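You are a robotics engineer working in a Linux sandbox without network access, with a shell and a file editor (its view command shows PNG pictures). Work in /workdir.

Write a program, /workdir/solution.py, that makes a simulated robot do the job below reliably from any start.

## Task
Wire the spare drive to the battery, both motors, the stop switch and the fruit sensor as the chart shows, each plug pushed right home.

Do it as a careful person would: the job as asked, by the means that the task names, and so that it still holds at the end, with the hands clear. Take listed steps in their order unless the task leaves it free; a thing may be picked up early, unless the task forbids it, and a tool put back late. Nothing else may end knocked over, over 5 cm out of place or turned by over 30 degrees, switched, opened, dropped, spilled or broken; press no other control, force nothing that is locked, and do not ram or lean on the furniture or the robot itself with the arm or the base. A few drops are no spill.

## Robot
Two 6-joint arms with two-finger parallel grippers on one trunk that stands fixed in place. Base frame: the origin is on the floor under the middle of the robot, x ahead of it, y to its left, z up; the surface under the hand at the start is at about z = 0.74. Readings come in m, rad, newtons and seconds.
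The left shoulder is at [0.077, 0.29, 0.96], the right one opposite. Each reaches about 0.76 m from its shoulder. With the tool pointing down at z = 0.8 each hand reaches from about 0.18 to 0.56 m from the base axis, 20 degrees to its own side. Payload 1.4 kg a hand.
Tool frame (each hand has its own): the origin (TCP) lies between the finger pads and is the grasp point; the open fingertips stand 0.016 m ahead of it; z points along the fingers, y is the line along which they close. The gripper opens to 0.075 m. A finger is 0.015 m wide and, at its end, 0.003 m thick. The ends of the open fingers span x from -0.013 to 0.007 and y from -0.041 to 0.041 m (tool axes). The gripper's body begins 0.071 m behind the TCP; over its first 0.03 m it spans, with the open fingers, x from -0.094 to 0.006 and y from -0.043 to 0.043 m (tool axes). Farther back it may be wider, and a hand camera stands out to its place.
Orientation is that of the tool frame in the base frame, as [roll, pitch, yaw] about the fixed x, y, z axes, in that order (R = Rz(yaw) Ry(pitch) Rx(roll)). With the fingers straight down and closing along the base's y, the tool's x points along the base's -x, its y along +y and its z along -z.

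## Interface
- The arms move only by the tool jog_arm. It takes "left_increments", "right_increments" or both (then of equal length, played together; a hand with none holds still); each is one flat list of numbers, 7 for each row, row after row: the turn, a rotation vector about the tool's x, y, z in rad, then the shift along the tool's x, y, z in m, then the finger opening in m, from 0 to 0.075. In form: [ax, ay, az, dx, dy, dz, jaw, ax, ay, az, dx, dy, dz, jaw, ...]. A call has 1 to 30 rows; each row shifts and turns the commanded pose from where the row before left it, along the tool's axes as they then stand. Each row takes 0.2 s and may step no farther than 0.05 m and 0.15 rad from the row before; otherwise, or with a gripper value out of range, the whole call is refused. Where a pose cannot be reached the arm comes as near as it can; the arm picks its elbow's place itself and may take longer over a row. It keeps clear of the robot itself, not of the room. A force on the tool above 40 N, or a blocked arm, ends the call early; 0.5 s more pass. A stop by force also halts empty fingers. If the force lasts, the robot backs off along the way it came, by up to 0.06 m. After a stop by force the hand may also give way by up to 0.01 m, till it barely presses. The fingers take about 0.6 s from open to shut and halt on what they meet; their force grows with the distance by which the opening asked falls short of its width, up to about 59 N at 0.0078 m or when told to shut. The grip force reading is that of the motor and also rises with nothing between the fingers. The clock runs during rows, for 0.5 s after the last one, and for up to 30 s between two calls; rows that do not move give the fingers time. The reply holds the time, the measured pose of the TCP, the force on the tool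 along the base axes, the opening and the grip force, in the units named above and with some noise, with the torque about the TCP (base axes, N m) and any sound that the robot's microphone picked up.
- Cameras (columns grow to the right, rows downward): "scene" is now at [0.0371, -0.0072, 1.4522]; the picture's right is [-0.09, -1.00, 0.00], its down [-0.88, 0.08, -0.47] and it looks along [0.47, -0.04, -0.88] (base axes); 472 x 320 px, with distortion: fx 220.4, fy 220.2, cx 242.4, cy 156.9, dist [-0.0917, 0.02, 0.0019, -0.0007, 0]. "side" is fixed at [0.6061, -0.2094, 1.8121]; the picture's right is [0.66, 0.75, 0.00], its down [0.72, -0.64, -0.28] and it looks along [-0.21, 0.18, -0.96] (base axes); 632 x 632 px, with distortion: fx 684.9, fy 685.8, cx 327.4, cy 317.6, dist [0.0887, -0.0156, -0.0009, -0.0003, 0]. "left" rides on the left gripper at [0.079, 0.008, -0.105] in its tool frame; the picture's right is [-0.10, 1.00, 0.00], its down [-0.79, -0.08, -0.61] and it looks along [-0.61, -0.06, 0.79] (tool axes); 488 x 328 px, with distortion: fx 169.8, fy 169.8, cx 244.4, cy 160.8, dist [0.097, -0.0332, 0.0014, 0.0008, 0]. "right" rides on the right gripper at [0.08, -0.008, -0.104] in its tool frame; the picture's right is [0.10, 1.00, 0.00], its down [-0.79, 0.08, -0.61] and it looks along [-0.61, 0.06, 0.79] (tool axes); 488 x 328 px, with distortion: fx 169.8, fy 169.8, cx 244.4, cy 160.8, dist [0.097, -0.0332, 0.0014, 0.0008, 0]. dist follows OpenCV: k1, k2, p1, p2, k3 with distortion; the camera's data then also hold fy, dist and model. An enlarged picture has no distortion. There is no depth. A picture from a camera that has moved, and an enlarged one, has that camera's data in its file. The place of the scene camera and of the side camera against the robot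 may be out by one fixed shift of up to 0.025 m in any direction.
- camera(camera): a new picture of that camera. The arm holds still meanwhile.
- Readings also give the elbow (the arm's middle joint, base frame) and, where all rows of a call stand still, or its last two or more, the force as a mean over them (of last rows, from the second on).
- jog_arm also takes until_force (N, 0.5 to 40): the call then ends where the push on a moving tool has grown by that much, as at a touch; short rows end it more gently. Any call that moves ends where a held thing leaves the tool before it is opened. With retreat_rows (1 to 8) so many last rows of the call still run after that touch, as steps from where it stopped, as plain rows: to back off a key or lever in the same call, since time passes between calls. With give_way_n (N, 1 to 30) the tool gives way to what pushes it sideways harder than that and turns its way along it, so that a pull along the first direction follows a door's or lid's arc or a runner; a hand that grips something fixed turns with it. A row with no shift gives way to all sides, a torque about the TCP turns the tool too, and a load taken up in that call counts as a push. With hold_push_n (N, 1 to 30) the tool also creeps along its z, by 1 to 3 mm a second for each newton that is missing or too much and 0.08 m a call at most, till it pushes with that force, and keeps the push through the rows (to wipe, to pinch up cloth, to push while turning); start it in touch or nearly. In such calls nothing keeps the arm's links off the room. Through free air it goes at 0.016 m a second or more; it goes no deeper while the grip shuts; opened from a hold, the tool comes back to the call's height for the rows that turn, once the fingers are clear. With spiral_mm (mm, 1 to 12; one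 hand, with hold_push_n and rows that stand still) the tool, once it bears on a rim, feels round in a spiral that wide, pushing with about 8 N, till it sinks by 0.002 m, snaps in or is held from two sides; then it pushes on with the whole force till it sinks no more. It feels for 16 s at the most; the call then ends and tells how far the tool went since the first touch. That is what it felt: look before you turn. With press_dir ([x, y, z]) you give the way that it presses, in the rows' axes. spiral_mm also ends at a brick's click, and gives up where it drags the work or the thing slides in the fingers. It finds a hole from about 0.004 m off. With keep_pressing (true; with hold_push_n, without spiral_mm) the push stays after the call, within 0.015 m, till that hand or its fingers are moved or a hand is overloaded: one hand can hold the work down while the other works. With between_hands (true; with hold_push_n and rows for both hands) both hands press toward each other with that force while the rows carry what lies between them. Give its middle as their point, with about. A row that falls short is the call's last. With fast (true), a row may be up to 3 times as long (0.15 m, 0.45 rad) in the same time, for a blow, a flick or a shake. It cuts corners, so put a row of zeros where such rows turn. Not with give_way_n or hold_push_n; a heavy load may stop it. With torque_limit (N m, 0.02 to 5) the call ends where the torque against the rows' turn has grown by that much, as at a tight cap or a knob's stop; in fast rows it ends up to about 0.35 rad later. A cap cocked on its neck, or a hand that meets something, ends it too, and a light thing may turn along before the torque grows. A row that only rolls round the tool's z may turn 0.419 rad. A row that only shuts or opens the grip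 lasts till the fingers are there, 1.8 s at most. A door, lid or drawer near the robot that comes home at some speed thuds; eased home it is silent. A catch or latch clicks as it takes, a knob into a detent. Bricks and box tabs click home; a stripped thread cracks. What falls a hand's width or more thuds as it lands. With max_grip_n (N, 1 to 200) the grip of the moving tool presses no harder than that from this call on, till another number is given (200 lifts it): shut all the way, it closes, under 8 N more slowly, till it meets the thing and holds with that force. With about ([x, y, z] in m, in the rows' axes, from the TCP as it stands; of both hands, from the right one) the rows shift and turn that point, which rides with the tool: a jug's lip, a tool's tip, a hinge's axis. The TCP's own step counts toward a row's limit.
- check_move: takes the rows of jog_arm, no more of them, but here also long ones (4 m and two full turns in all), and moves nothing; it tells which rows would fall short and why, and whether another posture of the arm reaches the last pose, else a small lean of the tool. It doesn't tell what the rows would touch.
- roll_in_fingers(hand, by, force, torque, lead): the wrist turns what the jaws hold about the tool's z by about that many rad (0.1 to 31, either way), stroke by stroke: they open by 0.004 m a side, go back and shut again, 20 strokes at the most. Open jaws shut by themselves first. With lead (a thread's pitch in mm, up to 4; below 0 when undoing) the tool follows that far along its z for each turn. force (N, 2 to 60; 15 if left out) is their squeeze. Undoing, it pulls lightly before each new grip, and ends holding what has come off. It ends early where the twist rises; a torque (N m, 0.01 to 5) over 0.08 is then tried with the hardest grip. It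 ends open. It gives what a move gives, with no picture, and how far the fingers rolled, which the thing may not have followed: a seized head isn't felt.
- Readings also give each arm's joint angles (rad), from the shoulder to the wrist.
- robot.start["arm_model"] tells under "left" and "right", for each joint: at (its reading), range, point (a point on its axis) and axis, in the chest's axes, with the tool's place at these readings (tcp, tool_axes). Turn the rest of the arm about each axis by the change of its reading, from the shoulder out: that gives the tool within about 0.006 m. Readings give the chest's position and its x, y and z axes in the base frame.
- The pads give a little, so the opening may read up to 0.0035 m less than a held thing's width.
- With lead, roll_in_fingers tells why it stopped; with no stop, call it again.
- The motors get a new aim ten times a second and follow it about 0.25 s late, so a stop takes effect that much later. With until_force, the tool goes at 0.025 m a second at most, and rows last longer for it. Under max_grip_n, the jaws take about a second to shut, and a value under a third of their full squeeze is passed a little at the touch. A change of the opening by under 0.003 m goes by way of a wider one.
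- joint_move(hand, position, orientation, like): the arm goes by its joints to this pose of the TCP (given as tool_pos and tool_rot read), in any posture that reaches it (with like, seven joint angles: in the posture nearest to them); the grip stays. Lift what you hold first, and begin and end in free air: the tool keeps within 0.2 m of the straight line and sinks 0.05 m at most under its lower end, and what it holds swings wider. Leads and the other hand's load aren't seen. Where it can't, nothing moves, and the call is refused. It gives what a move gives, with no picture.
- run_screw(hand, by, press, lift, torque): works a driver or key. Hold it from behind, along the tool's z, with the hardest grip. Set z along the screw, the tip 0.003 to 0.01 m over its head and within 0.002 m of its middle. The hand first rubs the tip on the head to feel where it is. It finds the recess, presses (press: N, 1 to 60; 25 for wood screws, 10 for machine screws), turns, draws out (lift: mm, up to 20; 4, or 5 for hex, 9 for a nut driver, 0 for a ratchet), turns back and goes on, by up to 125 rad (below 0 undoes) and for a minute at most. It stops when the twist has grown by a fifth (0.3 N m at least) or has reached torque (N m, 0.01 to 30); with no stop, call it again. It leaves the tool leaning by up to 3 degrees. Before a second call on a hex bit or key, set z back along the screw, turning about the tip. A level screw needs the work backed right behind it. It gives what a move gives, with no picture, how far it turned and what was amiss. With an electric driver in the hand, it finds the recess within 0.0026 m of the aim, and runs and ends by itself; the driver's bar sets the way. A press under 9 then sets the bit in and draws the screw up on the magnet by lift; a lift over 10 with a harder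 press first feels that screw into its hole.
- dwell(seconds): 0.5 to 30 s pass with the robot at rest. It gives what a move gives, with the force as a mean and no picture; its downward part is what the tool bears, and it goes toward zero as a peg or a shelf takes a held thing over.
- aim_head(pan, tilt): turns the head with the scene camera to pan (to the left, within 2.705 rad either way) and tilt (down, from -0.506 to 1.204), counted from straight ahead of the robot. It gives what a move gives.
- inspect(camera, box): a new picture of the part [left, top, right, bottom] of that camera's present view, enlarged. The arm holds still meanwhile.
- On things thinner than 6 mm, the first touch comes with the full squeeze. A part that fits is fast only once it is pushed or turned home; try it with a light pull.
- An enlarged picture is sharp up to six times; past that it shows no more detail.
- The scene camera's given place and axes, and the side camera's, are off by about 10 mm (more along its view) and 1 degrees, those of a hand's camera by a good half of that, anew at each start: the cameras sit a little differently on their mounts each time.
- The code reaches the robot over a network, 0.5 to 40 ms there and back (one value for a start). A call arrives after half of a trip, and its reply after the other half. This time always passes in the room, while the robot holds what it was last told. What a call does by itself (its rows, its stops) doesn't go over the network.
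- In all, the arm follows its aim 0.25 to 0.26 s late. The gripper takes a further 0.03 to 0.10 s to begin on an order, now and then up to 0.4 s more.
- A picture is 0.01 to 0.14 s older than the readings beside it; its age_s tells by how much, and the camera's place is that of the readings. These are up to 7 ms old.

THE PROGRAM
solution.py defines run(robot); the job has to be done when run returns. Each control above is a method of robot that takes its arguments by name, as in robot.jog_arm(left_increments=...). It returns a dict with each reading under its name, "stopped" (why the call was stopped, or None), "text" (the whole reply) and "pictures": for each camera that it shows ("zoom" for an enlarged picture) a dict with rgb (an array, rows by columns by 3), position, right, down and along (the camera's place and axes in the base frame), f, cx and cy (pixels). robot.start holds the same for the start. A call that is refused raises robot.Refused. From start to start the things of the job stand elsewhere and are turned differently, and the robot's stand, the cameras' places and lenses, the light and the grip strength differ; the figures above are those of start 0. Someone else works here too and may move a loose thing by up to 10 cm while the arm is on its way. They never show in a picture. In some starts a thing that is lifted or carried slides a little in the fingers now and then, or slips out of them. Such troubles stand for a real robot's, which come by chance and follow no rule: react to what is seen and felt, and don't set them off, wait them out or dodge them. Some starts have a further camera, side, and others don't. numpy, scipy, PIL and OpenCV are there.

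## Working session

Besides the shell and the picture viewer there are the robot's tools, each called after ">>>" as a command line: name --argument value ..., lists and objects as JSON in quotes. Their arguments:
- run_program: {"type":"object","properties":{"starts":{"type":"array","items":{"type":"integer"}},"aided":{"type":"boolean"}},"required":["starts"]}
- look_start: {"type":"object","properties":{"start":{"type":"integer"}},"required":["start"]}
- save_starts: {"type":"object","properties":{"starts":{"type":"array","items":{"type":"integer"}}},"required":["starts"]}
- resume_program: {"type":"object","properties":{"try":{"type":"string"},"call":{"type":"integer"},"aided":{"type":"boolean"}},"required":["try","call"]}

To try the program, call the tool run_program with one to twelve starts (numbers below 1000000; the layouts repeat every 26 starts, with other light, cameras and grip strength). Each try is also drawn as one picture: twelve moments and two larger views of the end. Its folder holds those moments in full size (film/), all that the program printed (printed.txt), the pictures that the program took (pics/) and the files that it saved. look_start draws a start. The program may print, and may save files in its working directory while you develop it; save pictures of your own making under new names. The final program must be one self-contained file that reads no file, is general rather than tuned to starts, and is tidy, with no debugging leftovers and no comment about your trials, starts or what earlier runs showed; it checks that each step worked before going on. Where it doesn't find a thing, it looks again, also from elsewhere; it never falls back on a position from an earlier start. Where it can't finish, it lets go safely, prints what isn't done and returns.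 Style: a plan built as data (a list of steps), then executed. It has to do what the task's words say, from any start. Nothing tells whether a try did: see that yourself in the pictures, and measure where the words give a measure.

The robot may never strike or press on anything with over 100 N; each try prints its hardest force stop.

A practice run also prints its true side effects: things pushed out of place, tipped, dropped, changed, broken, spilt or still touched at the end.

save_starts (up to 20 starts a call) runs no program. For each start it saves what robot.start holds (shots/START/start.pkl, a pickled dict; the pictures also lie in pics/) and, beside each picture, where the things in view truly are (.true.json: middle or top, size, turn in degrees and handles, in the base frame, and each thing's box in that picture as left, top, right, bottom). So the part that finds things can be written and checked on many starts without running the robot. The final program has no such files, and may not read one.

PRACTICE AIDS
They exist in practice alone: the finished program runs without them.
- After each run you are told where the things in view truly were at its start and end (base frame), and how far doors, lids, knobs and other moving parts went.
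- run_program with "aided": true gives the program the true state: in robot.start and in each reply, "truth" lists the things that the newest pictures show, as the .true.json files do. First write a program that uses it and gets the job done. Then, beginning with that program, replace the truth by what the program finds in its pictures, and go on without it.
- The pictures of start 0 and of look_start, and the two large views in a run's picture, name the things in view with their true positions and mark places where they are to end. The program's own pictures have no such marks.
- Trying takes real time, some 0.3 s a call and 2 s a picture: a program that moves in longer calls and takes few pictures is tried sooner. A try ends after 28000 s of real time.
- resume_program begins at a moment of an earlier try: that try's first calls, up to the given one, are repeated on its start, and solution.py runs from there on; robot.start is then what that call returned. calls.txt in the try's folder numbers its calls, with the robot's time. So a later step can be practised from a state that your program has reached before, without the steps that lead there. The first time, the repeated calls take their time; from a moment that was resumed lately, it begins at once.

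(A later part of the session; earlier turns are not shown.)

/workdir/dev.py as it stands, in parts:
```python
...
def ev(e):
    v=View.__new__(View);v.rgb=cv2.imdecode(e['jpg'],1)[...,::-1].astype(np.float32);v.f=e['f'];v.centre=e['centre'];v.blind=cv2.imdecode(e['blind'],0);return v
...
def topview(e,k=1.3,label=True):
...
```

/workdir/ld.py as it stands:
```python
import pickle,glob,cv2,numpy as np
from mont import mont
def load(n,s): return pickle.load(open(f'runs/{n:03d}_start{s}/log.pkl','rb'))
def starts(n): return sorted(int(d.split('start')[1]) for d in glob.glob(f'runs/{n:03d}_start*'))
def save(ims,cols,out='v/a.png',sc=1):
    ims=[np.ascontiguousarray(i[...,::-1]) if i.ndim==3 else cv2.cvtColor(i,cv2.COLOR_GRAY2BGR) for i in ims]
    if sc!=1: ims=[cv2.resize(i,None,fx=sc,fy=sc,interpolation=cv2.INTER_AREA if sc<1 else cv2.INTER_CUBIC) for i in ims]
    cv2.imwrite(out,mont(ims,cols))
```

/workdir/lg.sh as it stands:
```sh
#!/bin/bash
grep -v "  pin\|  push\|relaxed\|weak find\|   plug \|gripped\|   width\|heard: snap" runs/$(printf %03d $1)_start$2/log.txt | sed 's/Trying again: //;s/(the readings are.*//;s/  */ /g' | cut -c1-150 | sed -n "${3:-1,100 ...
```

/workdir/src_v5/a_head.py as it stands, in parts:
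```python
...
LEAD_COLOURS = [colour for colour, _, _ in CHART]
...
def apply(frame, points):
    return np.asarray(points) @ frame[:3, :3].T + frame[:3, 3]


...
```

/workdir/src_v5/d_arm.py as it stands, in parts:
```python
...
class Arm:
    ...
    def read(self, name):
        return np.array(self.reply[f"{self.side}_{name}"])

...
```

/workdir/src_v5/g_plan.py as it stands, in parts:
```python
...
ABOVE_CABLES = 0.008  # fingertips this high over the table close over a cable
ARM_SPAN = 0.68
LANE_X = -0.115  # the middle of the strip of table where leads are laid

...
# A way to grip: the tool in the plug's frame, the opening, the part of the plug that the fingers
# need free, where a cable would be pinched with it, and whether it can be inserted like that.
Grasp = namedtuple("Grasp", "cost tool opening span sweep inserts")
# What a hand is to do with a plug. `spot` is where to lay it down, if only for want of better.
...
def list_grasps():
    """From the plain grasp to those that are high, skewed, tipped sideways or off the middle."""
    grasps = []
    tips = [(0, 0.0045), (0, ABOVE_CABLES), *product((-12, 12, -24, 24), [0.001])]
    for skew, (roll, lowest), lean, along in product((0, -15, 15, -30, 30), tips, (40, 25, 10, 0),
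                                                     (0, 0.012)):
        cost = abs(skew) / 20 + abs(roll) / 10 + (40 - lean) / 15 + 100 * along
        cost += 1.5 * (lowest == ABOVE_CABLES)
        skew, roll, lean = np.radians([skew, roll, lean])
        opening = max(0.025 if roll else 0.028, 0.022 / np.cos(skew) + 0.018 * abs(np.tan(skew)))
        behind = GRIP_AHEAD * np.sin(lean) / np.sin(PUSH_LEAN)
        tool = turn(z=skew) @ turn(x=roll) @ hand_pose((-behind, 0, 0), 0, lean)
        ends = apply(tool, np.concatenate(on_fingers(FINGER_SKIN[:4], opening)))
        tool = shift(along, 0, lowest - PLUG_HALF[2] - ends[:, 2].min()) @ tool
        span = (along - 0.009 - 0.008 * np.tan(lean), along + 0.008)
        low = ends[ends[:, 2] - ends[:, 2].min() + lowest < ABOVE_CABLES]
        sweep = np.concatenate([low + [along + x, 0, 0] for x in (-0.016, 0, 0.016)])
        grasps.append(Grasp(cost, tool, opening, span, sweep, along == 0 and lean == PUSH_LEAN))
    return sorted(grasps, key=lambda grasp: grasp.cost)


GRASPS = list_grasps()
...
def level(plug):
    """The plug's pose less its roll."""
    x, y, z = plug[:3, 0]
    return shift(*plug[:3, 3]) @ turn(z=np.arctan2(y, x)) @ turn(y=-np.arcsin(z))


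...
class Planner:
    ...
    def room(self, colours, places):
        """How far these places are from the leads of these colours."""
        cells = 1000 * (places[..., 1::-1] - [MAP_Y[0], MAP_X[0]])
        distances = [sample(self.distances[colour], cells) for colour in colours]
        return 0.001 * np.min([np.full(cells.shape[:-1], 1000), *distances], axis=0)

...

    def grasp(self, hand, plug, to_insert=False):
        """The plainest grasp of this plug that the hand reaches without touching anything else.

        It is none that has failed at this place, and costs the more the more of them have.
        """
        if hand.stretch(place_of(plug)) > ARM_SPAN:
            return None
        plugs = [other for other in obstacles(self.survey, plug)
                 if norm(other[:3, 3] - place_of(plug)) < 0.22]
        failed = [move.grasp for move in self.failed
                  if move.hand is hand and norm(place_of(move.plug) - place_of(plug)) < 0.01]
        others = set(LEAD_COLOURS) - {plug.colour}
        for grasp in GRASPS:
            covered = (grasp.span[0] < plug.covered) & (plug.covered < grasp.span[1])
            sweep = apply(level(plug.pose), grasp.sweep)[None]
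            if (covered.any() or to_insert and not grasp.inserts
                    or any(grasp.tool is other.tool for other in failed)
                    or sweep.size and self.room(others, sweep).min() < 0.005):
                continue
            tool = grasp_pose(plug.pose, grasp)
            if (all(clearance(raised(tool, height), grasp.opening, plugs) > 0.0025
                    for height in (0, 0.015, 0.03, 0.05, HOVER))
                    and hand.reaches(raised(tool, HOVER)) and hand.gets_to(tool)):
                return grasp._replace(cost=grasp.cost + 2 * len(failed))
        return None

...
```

>>> run_program --starts '[28,24,31,1020,1016,1014,1015,1017,1021,1022]'

```text
start 28: the program ran to its end; ended at 725 s after 635 calls; force stops 0; side effects: none; picture: runs/031_start28/film.png
truly, at the start (base frame, m): red lead middle [0.311, 0.096, 0.743]; red plug middle [0.347, 0.326, 0.748], turned 129.0 degrees; red plug middle [0.274, -0.134, 0.748], turned 45.0 degrees; blue lead middle [0.432, -0.252, 0.743]; blue plug middle [0.428, -0.019, 0.748], turned 44.0 degrees; blue plug middle [0.436, -0.484, 0.748], turned 125.0 degrees; yellow lead middle [0.3, -0.283, 0.743]; yellow plug middle [0.3, -0.05, 0.748], turned 110.0 degrees; yellow plug middle [0.301, -0.515, 0.748], turned 147.0 degrees; white lead middle [0.367, -0.308, 0.743]; white plug middle [0.37, -0.075, 0.748], turned 81.0 degrees; white plug middle [0.363, -0.541, 0.748], turned 50.0 degrees; green lead middle [0.426, 0.071, 0.743]; green plug middle [0.449, 0.303, 0.748], turned 59.0 degrees; green plug middle [0.403, -0.16, 0.748], turned 63.0 degrees; wiring chart middle [0.728, -0.176, 0.873], turned -91.0 degrees
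truly, at the end (base frame, m): red lead middle [0.356, 0.11, 0.759]; red plug middle [0.469, 0.001, 0.779], turned -60.0 degrees; red plug middle [0.469, 0.22, 0.78], turned 91.0 degrees; blue lead middle [0.354, 0.004, 0.76]; blue plug middle [0.469, -0.051, 0.78], turned -74.0 degrees; blue plug middle [0.469, 0.097, 0.78], turned 91.0 degrees; yellow lead middle [0.354, -0.202, 0.759]; yellow plug middle [0.47, -0.298, 0.78], turned 90.0 degrees; yellow plug middle [0.469, -0.101, 0.78], turned -69.0 degrees; white lead middle [0.359, -0.274, 0.763]; white plug middle [0.469, -0.395, 0.78], turned 90.0 degrees; white plug middle [0.469, -0.151, 0.78], turned -78.0 degrees; green lead middle [0.367, -0.34, 0.766]; green plug middle [0.469, -0.484, 0.781], turned 87.0 degrees; green plug middle [0.469, -0.2, 0.781], turned 28.0 degrees
moves RRbBBgYYWWGG cpu 45 calls 635 ['All ten plugs are home.']

start 24: the program ran to its end; ended at 824 s after 712 calls; force stops 0; side effects: none; picture: runs/031_start24/film.png
truly, at the start (base frame, m): red lead middle [0.309, 0.033, 0.743]; red plug middle [0.362, 0.259, 0.748], turned -102.0 degrees; red plug middle [0.263, -0.195, 0.748], turned 87.0 degrees; blue lead middle [0.442, -0.16, 0.743]; blue plug middle [0.456, 0.072, 0.748], turned 40.0 degrees; blue plug middle [0.428, -0.393, 0.748], turned 120.0 degrees; yellow lead middle [0.292, -0.208, 0.745]; yellow plug middle [0.256, 0.021, 0.748], turned -109.0 degrees; yellow plug middle [0.323, -0.438, 0.748], turned -41.0 degrees; white lead middle [0.376, -0.105, 0.743]; white plug middle [0.385, 0.127, 0.748], turned 166.0 degrees; white plug middle [0.383, -0.337, 0.748], turned -66.0 degrees; green lead middle [0.352, 0.133, 0.744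]; green plug middle [0.302, 0.36, 0.748], turned -44.0 degrees; green plug middle [0.409, -0.093, 0.748], turned -76.0 degrees
truly, at the end (base frame, m): red lead middle [0.356, 0.165, 0.758]; red plug middle [0.469, 0.051, 0.78], turned -87.0 degrees; red plug middle [0.47, 0.27, 0.78], turned -78.0 degrees; blue lead middle [0.349, 0.072, 0.761]; blue plug middle [0.469, 0.149, 0.78], turned -93.0 degrees; blue plug middle [0.469, 0.001, 0.78], turned 94.0 degrees; yellow lead middle [0.354, -0.146, 0.76]; yellow plug middle [0.469, -0.05, 0.78], turned 128.0 degrees; yellow plug middle [0.47, -0.248, 0.78], turned -89.0 degrees; white lead middle [0.36, -0.223, 0.763]; white plug middle [0.469, -0.345, 0.78], turned 91.0 degrees; white plug middle [0.47, -0.1, 0.78], turned -73.0 degrees; green lead middle [0.366, -0.291, 0.765]; green plug middle [0.469, -0.434, 0.781], turned 87.0 degrees; green plug middle [0.469, -0.151, 0.78], turned -50.0 degrees
moves RRbBBwgYYWWGG cpu 49 calls 712 ['right arm falls short.', 'right arm falls short.', 'All ten plugs are home.']

start 31: the program ran to its end; ended at 889 s after 781 calls; force stops 1, the hardest at 40 N; side effects: none; picture: runs/031_start31/film.png
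truly, at the start (base frame, m): red lead middle [0.348, 0.158, 0.743]; red plug middle [0.363, 0.39, 0.748], turned 134.0 degrees; red plug middle [0.332, -0.074, 0.748], turned 50.0 degrees; blue lead middle [0.496, -0.166, 0.743]; blue plug middle [0.485, 0.066, 0.748], turned 46.0 degrees; blue plug middle [0.507, -0.399, 0.748], turned 127.0 degrees; yellow lead middle [0.354, -0.166, 0.743]; yellow plug middle [0.369, 0.067, 0.748], turned 106.0 degrees; yellow plug middle [0.34, -0.398, 0.748], turned 144.0 degrees; white lead middle [0.429, -0.198, 0.743]; white plug middle [0.428, 0.035, 0.748], turned 82.0 degrees; white plug middle [0.428, -0.43, 0.748], turned 51.0 degrees; green lead middle [0.515, 0.208, 0.743]; green plug middle [0.534, 0.438, 0.748], turned 49.0 degrees; green plug middle [0.509, -0.025, 0.748], turned 62.0 degrees
truly, at the end (base frame, m): red lead middle [0.406, 0.212, 0.759]; red plug middle [0.519, 0.101, 0.78], turned -92.0 degrees; red plug middle [0.52, 0.32, 0.78], turned 90.0 degrees; blue lead middle [0.4, 0.117, 0.769]; blue plug middle [0.519, 0.051, 0.78], turned -93.0 degrees; blue plug middle [0.519, 0.199, 0.781], turned -2.0 degrees; yellow lead middle [0.404, -0.099, 0.76]; yellow plug middle [0.519, 0.0, 0.78], turned -98.0 degrees; yellow plug middle [0.519, -0.198, 0.78], turned -89.0 degrees; white lead middle [0.408, -0.176, 0.764]; white plug middle [0.519, -0.295, 0.781], turned 90.0 degrees; white plug middle [0.519, -0.051, 0.78], turned -91.0 degrees; green lead middle [0.417, -0.241, 0.771]; green plug middle [0.519, -0.1, 0.78], turned 54.0 degrees; green plug middle [0.519, -0.385, 0.781], turned 169.0 degrees
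moves RRBBggYYYWWGGbBB cpu 53 calls 781 ['Trying again: stopped in row 1 (right hand): ', 'All ten plugs are home.']

start 1020: the program ran to its end; ended at 693 s after 602 calls; force stops 0; side effects: none; picture: runs/031_start1020/film.png
truly, at the start (base frame, m): red lead middle [0.487, 0.014, 0.744]; red plug middle [0.473, 0.246, 0.748], turned -126.0 degrees; red plug middle [0.499, -0.216, 0.748], turned -91.0 degrees; blue lead middle [0.48, -0.214, 0.744]; blue plug middle [0.452, 0.015, 0.75], turned 8.0 degrees; blue plug middle [0.477, -0.447, 0.748], turned 164.0 degrees; yellow lead middle [0.367, -0.191, 0.743]; yellow plug middle [0.36, 0.041, 0.748], turned 111.0 degrees; yellow plug middle [0.374, -0.424, 0.748], turned 149.0 degrees; white lead middle [0.422, -0.274, 0.743]; white plug middle [0.415, -0.041, 0.748], turned 84.0 degrees; white plug middle [0.428, -0.507, 0.748], turned 53.0 degrees; green lead middle [0.49, 0.131, 0.743]; green plug middle [0.512, 0.359, 0.748], turned -104.0 degrees; green plug middle [0.456, -0.097, 0.748], turned 86.0 degrees
truly, at the end (base frame, m): red lead middle [0.409, 0.153, 0.76]; red plug middle [0.519, 0.049, 0.779], turned -4.0 degrees; red plug middle [0.519, 0.27, 0.781], turned 90.0 degrees; blue lead middle [0.404, 0.055, 0.761]; blue plug middle [0.519, 0.148, 0.78], turned -89.0 degrees; blue plug middle [0.519, -0.001, 0.779], turned 130.0 degrees; yellow lead middle [0.404, -0.149, 0.759]; yellow plug middle [0.519, -0.248, 0.78], turned 91.0 degrees; yellow plug middle [0.519, -0.051, 0.78], turned -124.0 degrees; white lead middle [0.409, -0.225, 0.762]; white plug middle [0.519, -0.345, 0.781], turned 91.0 degrees; white plug middle [0.519, -0.101, 0.78],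 turned -85.0 degrees; green lead middle [0.416, -0.292, 0.766]; green plug middle [0.519, -0.434, 0.78], turned 87.0 degrees; green plug middle [0.519, -0.151, 0.781], turned 41.0 degrees
moves RRbBBgYYWWGG cpu 44 calls 602 ['All ten plugs are home.']

start 1016: the program ran to its end; ended at 731 s after 652 calls; force stops 0; side effects: none; picture: runs/031_start1016/film.png
truly, at the start (base frame, m): red lead middle [0.311, 0.096, 0.743]; red plug middle [0.347, 0.326, 0.748], turned 129.0 degrees; red plug middle [0.274, -0.134, 0.748], turned 45.0 degrees; blue lead middle [0.432, -0.252, 0.743]; blue plug middle [0.428, -0.019, 0.748], turned 44.0 degrees; blue plug middle [0.436, -0.484, 0.748], turned 125.0 degrees; yellow lead middle [0.3, -0.283, 0.743]; yellow plug middle [0.3, -0.05, 0.748], turned 110.0 degrees; yellow plug middle [0.301, -0.515, 0.748], turned 147.0 degrees; white lead middle [0.367, -0.308, 0.743]; white plug middle [0.37, -0.075, 0.748], turned 81.0 degrees; white plug middle [0.363, -0.541, 0.748], turned 50.0 degrees; green lead middle [0.426, 0.071, 0.743]; green plug middle [0.449, 0.303, 0.748], turned 59.0 degrees; green plug middle [0.403, -0.16, 0.748], turned 63.0 degrees
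truly, at the end (base frame, m): red lead middle [0.364, 0.102, 0.757]; red plug middle [0.47, 0.22, 0.78], turned 101.0 degrees; red plug middle [0.469, -0.001, 0.78], turned 96.0 degrees; blue lead middle [0.352, 0.018, 0.762]; blue plug middle [0.469, -0.051, 0.78], turned -88.0 degrees; blue plug middle [0.469, 0.099, 0.78], turned 68.0 degrees; yellow lead middle [0.354, -0.199, 0.76]; yellow plug middle [0.47, -0.298, 0.78], turned 90.0 degrees; yellow plug middle [0.469, -0.101, 0.78], turned -89.0 degrees; white lead middle [0.359, -0.275, 0.763]; white plug middle [0.469, -0.395, 0.78], turned 90.0 degrees; white plug middle [0.469, -0.151, 0.78], turned -35.0 degrees; green lead middle [0.366, -0.341, 0.765]; green plug middle [0.469, -0.484, 0.78], turned 87.0 degrees; green plug middle [0.469, -0.2, 0.781], turned -4.0 degrees
moves RRbBBgYYWWGG cpu 47 calls 652 ['left arm falls short.', 'All ten plugs are home.']

start 1014: the program ran to its end; ended at 662 s after 584 calls; force stops 0; side effects: none; picture: runs/031_start1014/film.png
truly, at the start (base frame, m): red lead middle [0.282, 0.125, 0.743]; red plug middle [0.293, 0.357, 0.748], turned 135.0 degrees; red plug middle [0.271, -0.108, 0.748], turned 51.0 degrees; blue lead middle [0.432, -0.202, 0.743]; blue plug middle [0.451, 0.03, 0.748], turned 39.0 degrees; blue plug middle [0.414, -0.434, 0.748], turned 119.0 degrees; yellow lead middle [0.285, -0.085, 0.743]; yellow plug middle [0.304, 0.147, 0.748], turned 105.0 degrees; yellow plug middle [0.266, -0.317, 0.748], turned 143.0 degrees; white lead middle [0.363, -0.215, 0.743]; white plug middle [0.366, 0.018, 0.748], turned 82.0 degrees; white plug middle [0.36, -0.448, 0.748], turned 51.0 degrees; green lead middle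 [0.422, 0.232, 0.743]; green plug middle [0.439, 0.465, 0.748], turned 60.0 degrees; green plug middle [0.404, 0.0, 0.748], turned 64.0 degrees
truly, at the end (base frame, m): red lead middle [0.356, 0.213, 0.761]; red plug middle [0.469, 0.101, 0.78], turned -98.0 degrees; red plug middle [0.469, 0.32, 0.78], turned 90.0 degrees; blue lead middle [0.351, 0.115, 0.761]; blue plug middle [0.469, 0.05, 0.78], turned -95.0 degrees; blue plug middle [0.469, 0.198, 0.781], turned 90.0 degrees; yellow lead middle [0.355, -0.108, 0.757]; yellow plug middle [0.47, -0.198, 0.78], turned -137.0 degrees; yellow plug middle [0.469, -0.001, 0.78], turned -97.0 degrees; white lead middle [0.359, -0.175, 0.762]; white plug middle [0.469, -0.295, 0.78], turned 90.0 degrees; white plug middle [0.469, -0.051, 0.78], turned -78.0 degrees; green lead middle [0.367, -0.243, 0.765]; green plug middle [0.469, -0.385, 0.78], turned 90.0 degrees; green plug middle [0.469, -0.101, 0.781], turned -56.0 degrees
moves RRBBgYYWWGG cpu 43 calls 584 ['right arm falls short.', 'All ten plugs are home.']

start 1015: the program ran to its end; ended at 739 s after 637 calls; force stops 0; side effects: none; picture: runs/031_start1015/film.png
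truly, at the start (base frame, m): red lead middle [0.313, 0.052, 0.743]; red plug middle [0.365, 0.278, 0.748], turned 89.0 degrees; red plug middle [0.261, -0.175, 0.748], turned 48.0 degrees; blue lead middle [0.363, -0.195, 0.743]; blue plug middle [0.374, 0.038, 0.748], turned 41.0 degrees; blue plug middle [0.352, -0.427, 0.748], turned 121.0 degrees; yellow lead middle [0.28, -0.224, 0.743]; yellow plug middle [0.289, 0.008, 0.748], turned 86.0 degrees; yellow plug middle [0.271, -0.457, 0.748], turned 110.0 degrees; white lead middle [0.372, -0.277, 0.743]; white plug middle [0.38, -0.044, 0.748], turned 80.0 degrees; white plug middle [0.363, -0.51, 0.748], turned 49.0 degrees; green lead middle [0.415, 0.084, 0.743]; green plug middle [0.418, 0.316, 0.748], turned 64.0 degrees; green plug middle [0.413, -0.149, 0.748], turned 68.0 degrees
truly, at the end (base frame, m): red lead middle [0.356, 0.111, 0.761]; red plug middle [0.469, 0.001, 0.78], turned -87.0 degrees; red plug middle [0.469, 0.22, 0.781], turned 90.0 degrees; blue lead middle [0.355, 0.002, 0.761]; blue plug middle [0.469, 0.098, 0.78], turned -90.0 degrees; blue plug middle [0.469, -0.051, 0.78], turned -168.0 degrees; yellow lead middle [0.354, -0.196, 0.76]; yellow plug middle [0.47, -0.298, 0.78], turned 90.0 degrees; yellow plug middle [0.469, -0.101, 0.78], turned -49.0 degrees; white lead middle [0.359, -0.275, 0.762]; white plug middle [0.469, -0.395, 0.78], turned 90.0 degrees; white plug middle [0.469, -0.151, 0.78], turned -73.0 degrees; green lead middle [0.367, -0.341, 0.767]; green plug middle [0.469, -0.484, 0.781], turned 88.0 degrees; green plug middle [0.469, -0.2, 0.781], turned 21.0 degrees
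moves RRbBBgYYWWGG cpu 45 calls 637 ['All ten plugs are home.']

start 1017: the program ran to its end; ended at 722 s after 621 calls; force stops 0; side effects: none; picture: runs/031_start1017/film.png
truly, at the start (base frame, m): red lead middle [0.402, 0.097, 0.743]; red plug middle [0.459, 0.323, 0.748], turned 145.0 degrees; red plug middle [0.339, -0.127, 0.748], turned 97.0 degrees; blue lead middle [0.451, -0.298, 0.743]; blue plug middle [0.452, -0.066, 0.748], turned 43.0 degrees; blue plug middle [0.451, -0.531, 0.748], turned 124.0 degrees; yellow lead middle [0.316, -0.228, 0.743]; yellow plug middle [0.326, 0.005, 0.748], turned 106.0 degrees; yellow plug middle [0.307, -0.46, 0.748], turned 142.0 degrees; white lead middle [0.415, -0.232, 0.743]; white plug middle [0.424, 0.001, 0.748], turned 94.0 degrees; white plug middle [0.407, -0.465, 0.748], turned 87.0 degrees; green lead middle [0.401, 0.033, 0.744]; green plug middle [0.393, 0.266, 0.748], turned 41.0 degrees; green plug middle [0.402, -0.2, 0.748], turned 120.0 degrees; wiring chart middle [0.697, -0.206, 0.873], turned -94.0 degrees
truly, at the end (base frame, m): red lead middle [0.356, 0.109, 0.759]; red plug middle [0.469, 0.0, 0.779], turned -20.0 degrees; red plug middle [0.47, 0.22, 0.78], turned 90.0 degrees; blue lead middle [0.363, -0.011, 0.76]; blue plug middle [0.469, -0.051, 0.78], turned -71.0 degrees; blue plug middle [0.469, 0.097, 0.78], turned 92.0 degrees; yellow lead middle [0.353, -0.198, 0.761]; yellow plug middle [0.469, -0.298, 0.78], turned 90.0 degrees; yellow plug middle [0.469, -0.101, 0.78], turned -77.0 degrees; white lead middle [0.359, -0.27, 0.763]; white plug middle [0.469, -0.394, 0.78], turned 88.0 degrees; white plug middle [0.47, -0.15, 0.78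], turned 53.0 degrees; green lead middle [0.367, -0.34, 0.766]; green plug middle [0.469, -0.484, 0.781], turned 87.0 degrees; green plug middle [0.469, -0.2, 0.781], turned 21.0 degrees
moves RRbBBgYYWWGG cpu 46 calls 621 ['right arm falls short.', 'right arm falls short.', 'All ten plugs are home.']

start 1021: the program ran to its end; ended at 646 s after 571 calls; force stops 0; side effects: none; picture: runs/031_start1021/film.png
truly, at the start (base frame, m): red lead middle [0.341, 0.178, 0.743]; red plug middle [0.361, 0.41, 0.748], turned 78.0 degrees; red plug middle [0.334, -0.055, 0.748], turned 101.0 degrees; blue lead middle [0.499, -0.144, 0.743]; blue plug middle [0.486, 0.088, 0.748], turned 46.0 degrees; blue plug middle [0.512, -0.376, 0.748], turned 127.0 degrees; yellow lead middle [0.362, -0.082, 0.743]; yellow plug middle [0.363, 0.151, 0.748], turned 90.0 degrees; yellow plug middle [0.365, -0.315, 0.748], turned 106.0 degrees; white lead middle [0.403, -0.154, 0.743]; white plug middle [0.435, 0.076, 0.748], turned 72.0 degrees; white plug middle [0.382, -0.386, 0.748], turned 79.0 degrees; green lead middle [0.427, 0.141, 0.743]; green plug middle [0.467, 0.37, 0.748], turned -59.0 degrees; green plug middle [0.39, -0.087, 0.748], turned -121.0 degrees
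truly, at the end (base frame, m): red lead middle [0.405, 0.26, 0.761]; red plug middle [0.519, 0.151, 0.78], turned -83.0 degrees; red plug middle [0.519, 0.37, 0.781], turned 91.0 degrees; blue lead middle [0.401, 0.174, 0.76]; blue plug middle [0.519, 0.101, 0.78], turned -90.0 degrees; blue plug middle [0.519, 0.248, 0.781], turned 91.0 degrees; yellow lead middle [0.405, -0.051, 0.761]; yellow plug middle [0.519, -0.149, 0.78], turned -85.0 degrees; yellow plug middle [0.519, 0.05, 0.78], turned 80.0 degrees; white lead middle [0.41, -0.123, 0.763]; white plug middle [0.519, -0.245, 0.781], turned 90.0 degrees; white plug middle [0.52, 0.0, 0.78], turned 54.0 degrees; green lead middle [0.416, -0.192, 0.765]; green plug middle [0.519, -0.335, 0.781], turned 89.0 degrees; green plug middle [0.519, -0.051, 0.78], turned -91.0 degrees
moves RRBBgYYWWGG cpu 41 calls 571 ['All ten plugs are home.']

start 1022: the program ran to its end; ended at 758 s after 670 calls; force stops 0; side effects: none; picture: runs/031_start1022/film.png
truly, at the start (base frame, m): red lead middle [0.477, 0.11, 0.743]; red plug middle [0.487, 0.342, 0.748], turned 84.0 degrees; red plug middle [0.464, -0.123, 0.748], turned 70.0 degrees; blue lead middle [0.501, -0.228, 0.743]; blue plug middle [0.498, 0.005, 0.748], turned 44.0 degrees; blue plug middle [0.506, -0.461, 0.748], turned 125.0 degrees; yellow lead middle [0.35, -0.212, 0.743]; yellow plug middle [0.368, 0.02, 0.748], turned 105.0 degrees; yellow plug middle [0.333, -0.445, 0.748], turned 143.0 degrees; white lead middle [0.434, -0.211, 0.743]; white plug middle [0.429, 0.022, 0.748], turned -35.0 degrees; white plug middle [0.438, -0.443, 0.748], turned 97.0 degrees; green lead middle [0.437, 0.219, 0.747]; green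 plug middle [0.446, 0.452, 0.748], turned 126.0 degrees; green plug middle [0.412, -0.011, 0.751], turned -100.0 degrees
truly, at the end (base frame, m): red lead middle [0.408, 0.208, 0.758]; red plug middle [0.519, 0.32, 0.78], turned -90.0 degrees; red plug middle [0.519, 0.101, 0.78], turned 134.0 degrees; blue lead middle [0.4, 0.12, 0.76]; blue plug middle [0.519, 0.051, 0.78], turned -70.0 degrees; blue plug middle [0.519, 0.199, 0.78], turned 88.0 degrees; yellow lead middle [0.404, -0.105, 0.759]; yellow plug middle [0.519, -0.199, 0.78], turned 91.0 degrees; yellow plug middle [0.519, -0.001, 0.78], turned 103.0 degrees; white lead middle [0.409, -0.172, 0.763]; white plug middle [0.519, -0.295, 0.781], turned 90.0 degrees; white plug middle [0.52, -0.05, 0.78], turned 90.0 degrees; green lead middle [0.417, -0.243, 0.764]; green plug middle [0.519, -0.101, 0.78], turned 91.0 degrees; green plug middle [0.52, -0.385, 0.781], turned -90.0 degrees
moves RRBBggYYWWGG cpu 45 calls 670 ['All ten plugs are home.']
```

```bash
cd /workdir; ./lg.sh 31 31 1,200 | grep -v "aloft\|cal " | cut -c1-135 | sed -n 9,40p; grep -h -B3 "out of reach" runs/031_*/log.txt | grep -v "push\|^--" | sed 's/hand out of reach, approached as far as the arm can//' | cut -c1-150; grep -c "body ref" runs/031_*/log.txt | tr '\n' ' '
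```

```text
72 survey t=297 cpu=20 [0.3, -0.7, 0.6, -0.5] 6 
73 MOVE call 272 lay_down left green [-11 -9 73 0 439 8] cov [] grasp 2.0 -> None [ -15 -120 100] [ 58 496 -150 520]
80 survey t=347 cpu=22 [0.4, -0.7, 0.7, -0.6] 6 
81 MOVE call 309 lay_down right green [ 7 -4 -32 -130 89 8] cov [] grasp 1.5 -> None [ -90 -150 -520] [ 0 494 -140 10]
87 TEXT heard: pop, pop
94 survey t=400 cpu=25 [0.4, -0.5] {'X motor', 'X port'} 8 
95 MOVE call 350 insert right yellow [ 4 4 87 -165 68 8] cov [] grasp 0.0 -> Y port [ 90 -150 20] [ 0 -238 -110 -500]
116 survey t=464 cpu=28 [0.4, -0.5, -0.5] {'X motor', 'X port'} 7 
117 MOVE call 401 insert right yellow [ 1 8 -75 -92 -388 8] cov [] grasp 1.5 -> Y motor [ -75 -80 -240] None
123 TEXT stopped in row 1 (right hand): the force on the tool passed its limit at 40 N 
124 PRINT stopped in row 1 (right hand): the force on the tool passed its limit at 40 N 
131 survey t=498 cpu=30 [0.4, -0.5, -0.5] {'X motor', 'X port', 'Y motor'} 7 
132 MOVE call 433 insert right yellow [ 1 -12 -20 -60 -245 8] cov [] grasp 0.0 -> Y motor [ -75 -80 -280] None
153 survey t=542 cpu=33 [0.4, -0.1, -0.4, -0.5] {'X motor', 'X port'} 6 
154 MOVE call 482 insert right white [ 1 -6 -94 -100 -433 7] cov [] grasp 0.0 -> STOP port [ 60 -110 -60] [ 0 -350 -90 -480]
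175 survey t=597 cpu=36 [0.4, 0.2, -0.1, -0.4, -0.6] {'X motor', 'X port'} 5 
176 MOVE call 527 insert right white [ -3 0 -74 -109 -448 8] cov [] grasp 0.0 -> stop switch [ -90 -110 -340] None
197 survey t=642 cpu=39 [0.4, 0.3, -0.1, -0.4, -0.5, -0.5] {'X motor', 'X port'} 4 
198 MOVE call 575 insert right green [ 8 -10 -94 -157 -487 8] cov [] grasp 1.5 -> SENSOR port [ 90 -110 -140] [ 0 -486 -80 -520]
219 survey t=699 cpu=43 [0.4, -0.8, 0.3, -0.2, -0.3, -0.5, -0.4] {'X motor', 'X port'} 3 
220 MOVE call 622 insert right green [ 8 -8 -64 -87 -466 7] cov [] grasp 1.5 -> fruit sensor [ -90 -90 -380] None
243 survey t=740 cpu=45 [0.4, -0.6, 0.4, -0.2, -0.3, -0.5, -0.8, -0.4] {'X motor', 'X port'} 2 
244 MOVE call 665 lay_down right blue [ -1 -15 98 -162 -392 8] cov [] grasp 1.5 -> None [ 45 -140 20] [-110 -502 -150 -511]
255 survey t=786 cpu=48 [0.4, -0.6, 0.4, -0.2, -0.3, -0.5, -0.8, -0.4] {'X motor', 'X port'} 2 
256 MOVE call 699 insert left blue [ -8 -8 62 -134 21 8] cov [] grasp 0.8 -> X port [ -75 -120 80] [ 0 -362 -120 480]
277 survey t=844 cpu=51 [0.4, -0.6, 0.4, 0.3, -0.2, -0.3, -0.5, -0.7, -0.4] {'X motor'} 1 
278 MOVE call 743 insert left blue [ -8 -8 68 -141 434 8] cov [14] grasp 0.0 -> X motor [ 75 -80 260] None
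294 survey t=889 cpu=53 [0.5, -0.6, 0.4, -0.1, 0.4, -0.2, -0.3, -0.5, -0.7, -0.4] 0 
295 PRINT All ten plugs are home.
185    pin [4.8 0.5 0.8] -> [3.9 0.6 0.1] F [-6.7  1.2  3. ] 0
187    TEXT heard: snap
188    TEXT right : row 1 (row 1: the arm can't take that pose from this posture; short by 0.0 m and 0.052 rad)
89    TEXT heard: snap
90    relaxed [-3.2 -1.2  4.2]
91    TEXT left : row 1 (row 1: the arm can't take that pose from this posture; short by 0.0 m and 0.087 rad)
61    pin [4.4 0.1 0.3] -> [ 3.9 -0.2  0.2] F [-6.   2.9  0.7] 5
63    TEXT heard: snap
64    TEXT left : row 28 (row 28: joint 4 at its end (1 is at the shoulder); short by 0.018 m and 0.0 rad)
146    pin [4.3 0.1 0.7] -> [3.5 0.8 0.2] F [-6.1 -1.2  0.3] 1
148    TEXT heard: snap
149    TEXT right : row 1 (row 1: the arm can't take that pose from this posture; short by 0.0 m and 0.052 rad)
189    TEXT heard: snap
190    relaxed [-3.   1.7  3.1]
191    TEXT right : row 1 (row 1: the arm can't take that pose from this posture; short by 0.0 m and 0.052 rad)
60    pin [4.4 0.5 0.5] -> [3.7 0.1 0.1] F [-6.6  4.8  1.7] 5
62    TEXT heard: snap
63    TEXT left : row 26 (row 26: joint 4 at its end (1 is at the shoulder); short by 0.009 m and 0.017 rad)
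17    pin [4.5 1.  0.5] -> [3.7 0.9 0.2] F [-6.7  3.1  2.9] 5
19    TEXT heard: snap
20    TEXT left : row 24 (row 24: joint 4 at its end (1 is at the shoulder); short by 0.026 m and 0.052 rad)
64    pin [ 3.8  1.6 -0.2] -> [3.3 0.9 0.3] F [-7.4  1.3  1.9] 5
66    TEXT heard: snap
67    TEXT left : row 24 (row 24: joint 4 at its end (1 is at the shoulder); short by 0.028 m and 0.017 rad)
118    TEXT heard: snap
119    relaxed [-3.4  1.4  2.8]
120    TEXT right : row 1 (row 1: the arm can't take that pose from this posture; short by 0.0 m and 0.07 rad)
157    TEXT heard: snap
158    relaxed [-4.1  1.2  1.3]
159    TEXT right : row 1 (row 1: the arm can't take that pose from this posture; short by 0.0 m and 0.052 rad)
runs/031_start1014/log.txt:0 runs/031_start1015/log.txt:0 runs/031_start1016/log.txt:0 runs/031_start1017/log.txt:0 runs/031_start1020/log.txt:0 runs/031_start1021/log.txt:0 runs/031_start1022/log.txt:0 runs/031_start24/log.txt:0 runs/031_start28/log.txt:0 runs/031_start31/log.txt:0 
```

```bash
cd /workdir && sed -n 82,94p runs/031_start31/log.txt | cut -c1-150; cat > t39.py <<'EOF'
from dev import *
L=pickle.load(open('runs/031_start31/log.pkl','rb'))
S=[e for e in L if e['k']=='survey' and e['n'] in(81,95)]
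sn=[e for e in L if e['k']=='snap' and 81<e['n']<95][0]
pl=[e for e in L if e['k']=='plug' and 81<e['n']<88 and not np.allclose(e['tint'],S[0]['tint'])]
a=np.vstack([topview(e,1.1) for e in S])
b=cv2.imdecode(sn['jpg'],1)[...,::-1]
row=np.hstack([cv2.resize(x,(440,298)) for x in [b]+[ev(e).rgb.astype(np.uint8) for e in pl[-2:]]])
cv2.imwrite('v/a.png',np.vstack([a[:,:1320],row])[...,::-1])
EOF
python t39.py
```

```text
81 MOVE call 309 lay_down right green [   7   -4  -32 -130   89    8] cov [] grasp 1.5 -> None [ -90 -150 -520] [   0  494 -140   10]
82    plug [   5.5   -2.2  -30.4 -125.8   89.    10.4] tool z 89.8
83    plug [   1.    -0.5  -31.6 -125.7   88.8   12.6] tool z 57.1
84    plug [  -0.2   -0.   -31.8 -126.7   88.    11.4] tool z 46.3
85    width 0.0146
86    gripped 0.0146 [-133.    94.    34.4]
87    TEXT heard: pop, pop
88    aloft F [0.9 2.  1.9]
89    relaxed [-3.   1.6  8.2]
90     weak find 73 blue 0.00 0.00 False
91     weak find 74 blue 0.00 0.00 False
92     weak find 75 blue 0.09 0.00 False
93     weak find 76 blue 0.10 0.00 False
```

View /workdir/v/a.png

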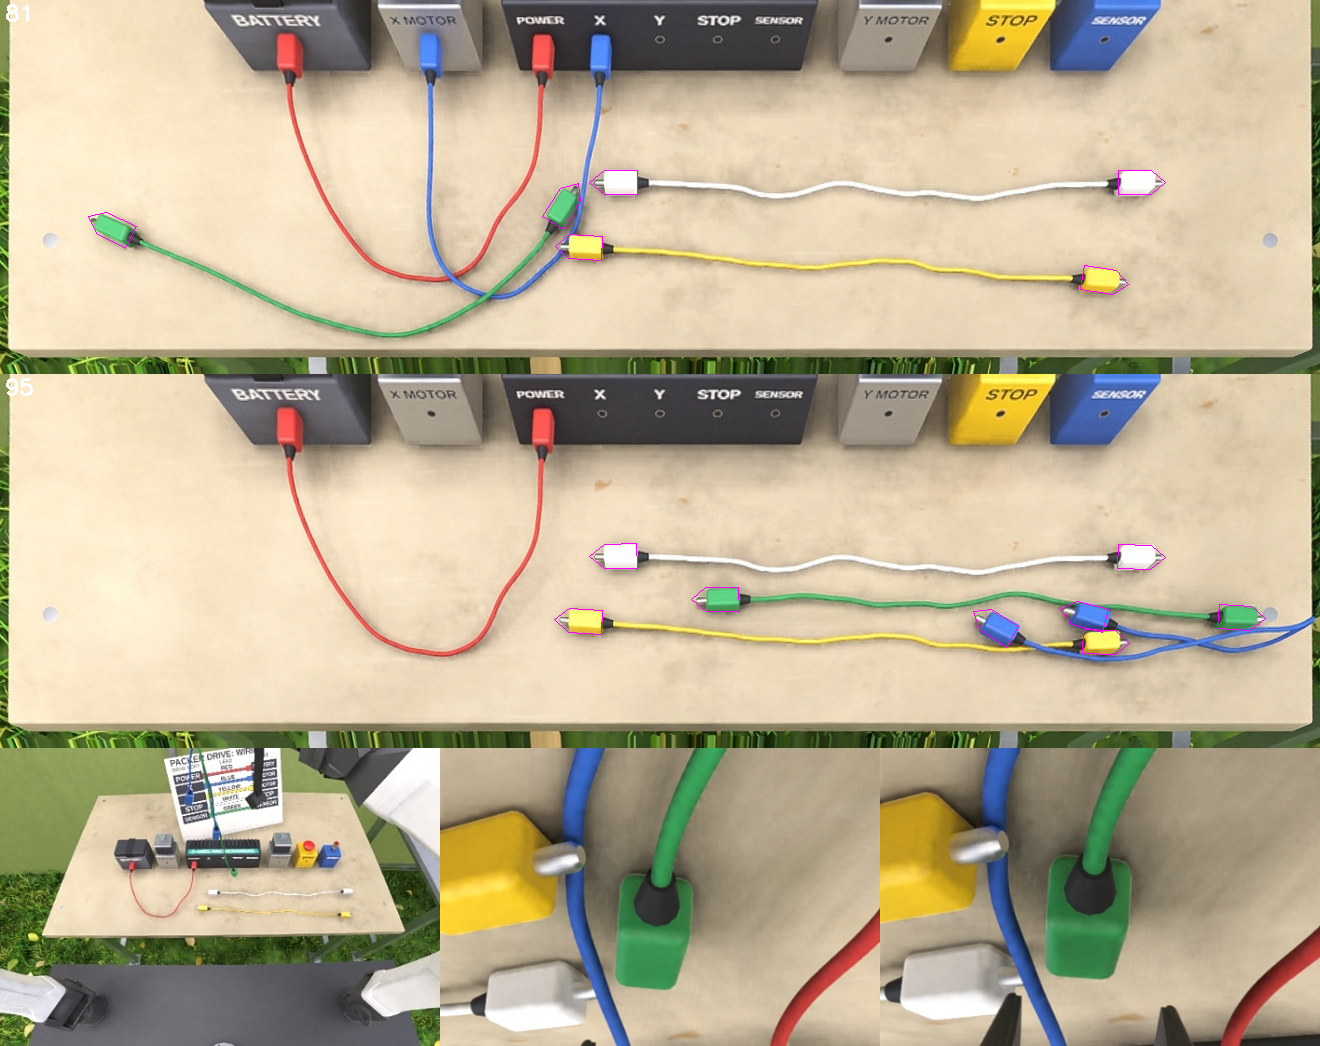

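```bash
cd /workdir && python - <<'EOF'
def sub(f,a,b):
    s=open(f).read();assert s.count(a)==1,(f,a,s.count(a));open(f,'w').write(s.replace(a,b))
sub('src/g_plan.py','''        low = ends[ends[:, 2] - ends[:, 2].min() + lowest < ABOVE_CABLES]
        sweep = np.concatenate([low + [along + x, 0, 0] for x in (-0.016, 0, 0.016)])
''','''        ends[:, 2] -= ends[:, 2].min()
        sweep = np.concatenate([ends + [along + x, 0, lowest] for x in (-0.016, 0, 0.016)])
''')
sub('src/g_plan.py','''# need free, where a cable would be pinched with it, and whether it can be inserted like that.
''','''# need free, where the fingertips close (z from the table), and whether it can be inserted so.
''')
sub('src/g_plan.py','''ARM_SPAN = 0.68
''','''RISE_X = -0.16  # from this x on, a wired cable rises toward its socket
ARM_SPAN = 0.68
''')
sub('src/g_plan.py','''    def grasp(self, hand, plug, to_insert=False):''','''    def pinches(self, plug, grasp):
        """Whether this grasp would catch another lead's cable along with the plug."""
        others = set(LEAD_COLOURS) - {plug.colour}
        sweep = apply(level(plug.pose), grasp.sweep)[None]
        lying = (self.room(others, sweep) < 0.005) & (grasp.sweep[:, 2] < ABOVE_CABLES)
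        rising = (self.room(others & self.anchored, sweep) < 0.005) & (sweep[..., 0] > RISE_X)
        return (lying | rising).any()

    def grasp(self, hand, plug, to_insert=False):''')
sub('src/g_plan.py','''        others = set(LEAD_COLOURS) - {plug.colour}
        for grasp in GRASPS:
            covered = (grasp.span[0] < plug.covered) & (plug.covered < grasp.span[1])
            sweep = apply(level(plug.pose), grasp.sweep)[None]
            if (covered.any() or to_insert and not grasp.inserts
                    or any(grasp.tool is other.tool for other in failed)
                    or sweep.size and self.room(others, sweep).min() < 0.005):
''','''        for grasp in GRASPS:
            covered = (grasp.span[0] < plug.covered) & (plug.covered < grasp.span[1])
            if (covered.any() or to_insert and not grasp.inserts or self.pinches(plug, grasp)
                    or any(grasp.tool is other.tool for other in failed)):
''')
EOF
grep -n "class\|def " t19.py | head -20; sed -n 1,22p t19.py
```

```text
4:def mkhands(run,s,h):
6:    class RB: start=st
10:def sm(m): return m and (m.action,m.hand.side,m.plug.colour,six(m.plug.pose)[2:5].round().tolist(),round(m.grasp.cost,1),m.socket,None if m.spot is None else six(m.spot)[2:5].round().tolist(),m.hoist and (np.r_[m.hoist.draw,m.hoist.foot[1],m.hoist.landing[:2]]*1e3).round().tolist())
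11:def dry(m):
15:    def move(*g,rest=2):
from dev import *
import sys
D=pickle.load(open('t24.pkl','rb'))
def mkhands(run,s,h):
    st=[e for e in load(run,s) if e['k']=='start'][0]['start'];st['pictures']=pickle.load(open('shots/%d/start.pkl'%(s%26),'rb'))['pictures']
    class RB: start=st
    hs=[Hand(RB,'left'),Hand(RB,'right')]
    for x,er in zip(hs,h['errors']): x.rough_bench=h['bench'];x.errors=er;x.offsets,x.mount,x.bench=x.model(er)
    return hs
def sm(m): return m and (m.action,m.hand.side,m.plug.colour,six(m.plug.pose)[2:5].round().tolist(),round(m.grasp.cost,1),m.socket,None if m.spot is None else six(m.spot)[2:5].round().tolist(),m.hoist and (np.r_[m.hoist.draw,m.hoist.foot[1],m.hoist.landing[:2]]*1e3).round().tolist())
def dry(m):
    h=m.hand;w=Worker(m,set());w.held=inv(squared(m.grasp));T=grasp_pose(m.plug.pose,m.grasp)
    h.motors=h.solve(T,h.chain.rest)[0];h.lead=np.zeros(6);out=[]
    goals=[];mv=Hand.move
    def move(*g,rest=2):
        q=h.angles;wp=wr=wj=0
        for a,b in zip((h.tool,*g),g):
            for st in stages(a,b,.09,.03):
                q2=h.solve(st,q,turn_weight=.06)[0];wj=max(wj,abs(q2-q).max());q=q2;h.motors=q;e=gap(st,h.tool);wp=max(wp,norm(e[3:]));wr=max(wr,norm(e[:3]))
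        out.append('%.0fmm %.0fdeg step %.2f'%(wp*1e3,np.degrees(wr),wj))
    h.move=move
    w.carry(shift(CLEAR_OF_ROW,SOCKETS[m.socket].place[1],CARRY_HEIGHT) if m.socket else shift(z=CARRY_HEIGHT)@m.spot);del h.move
```

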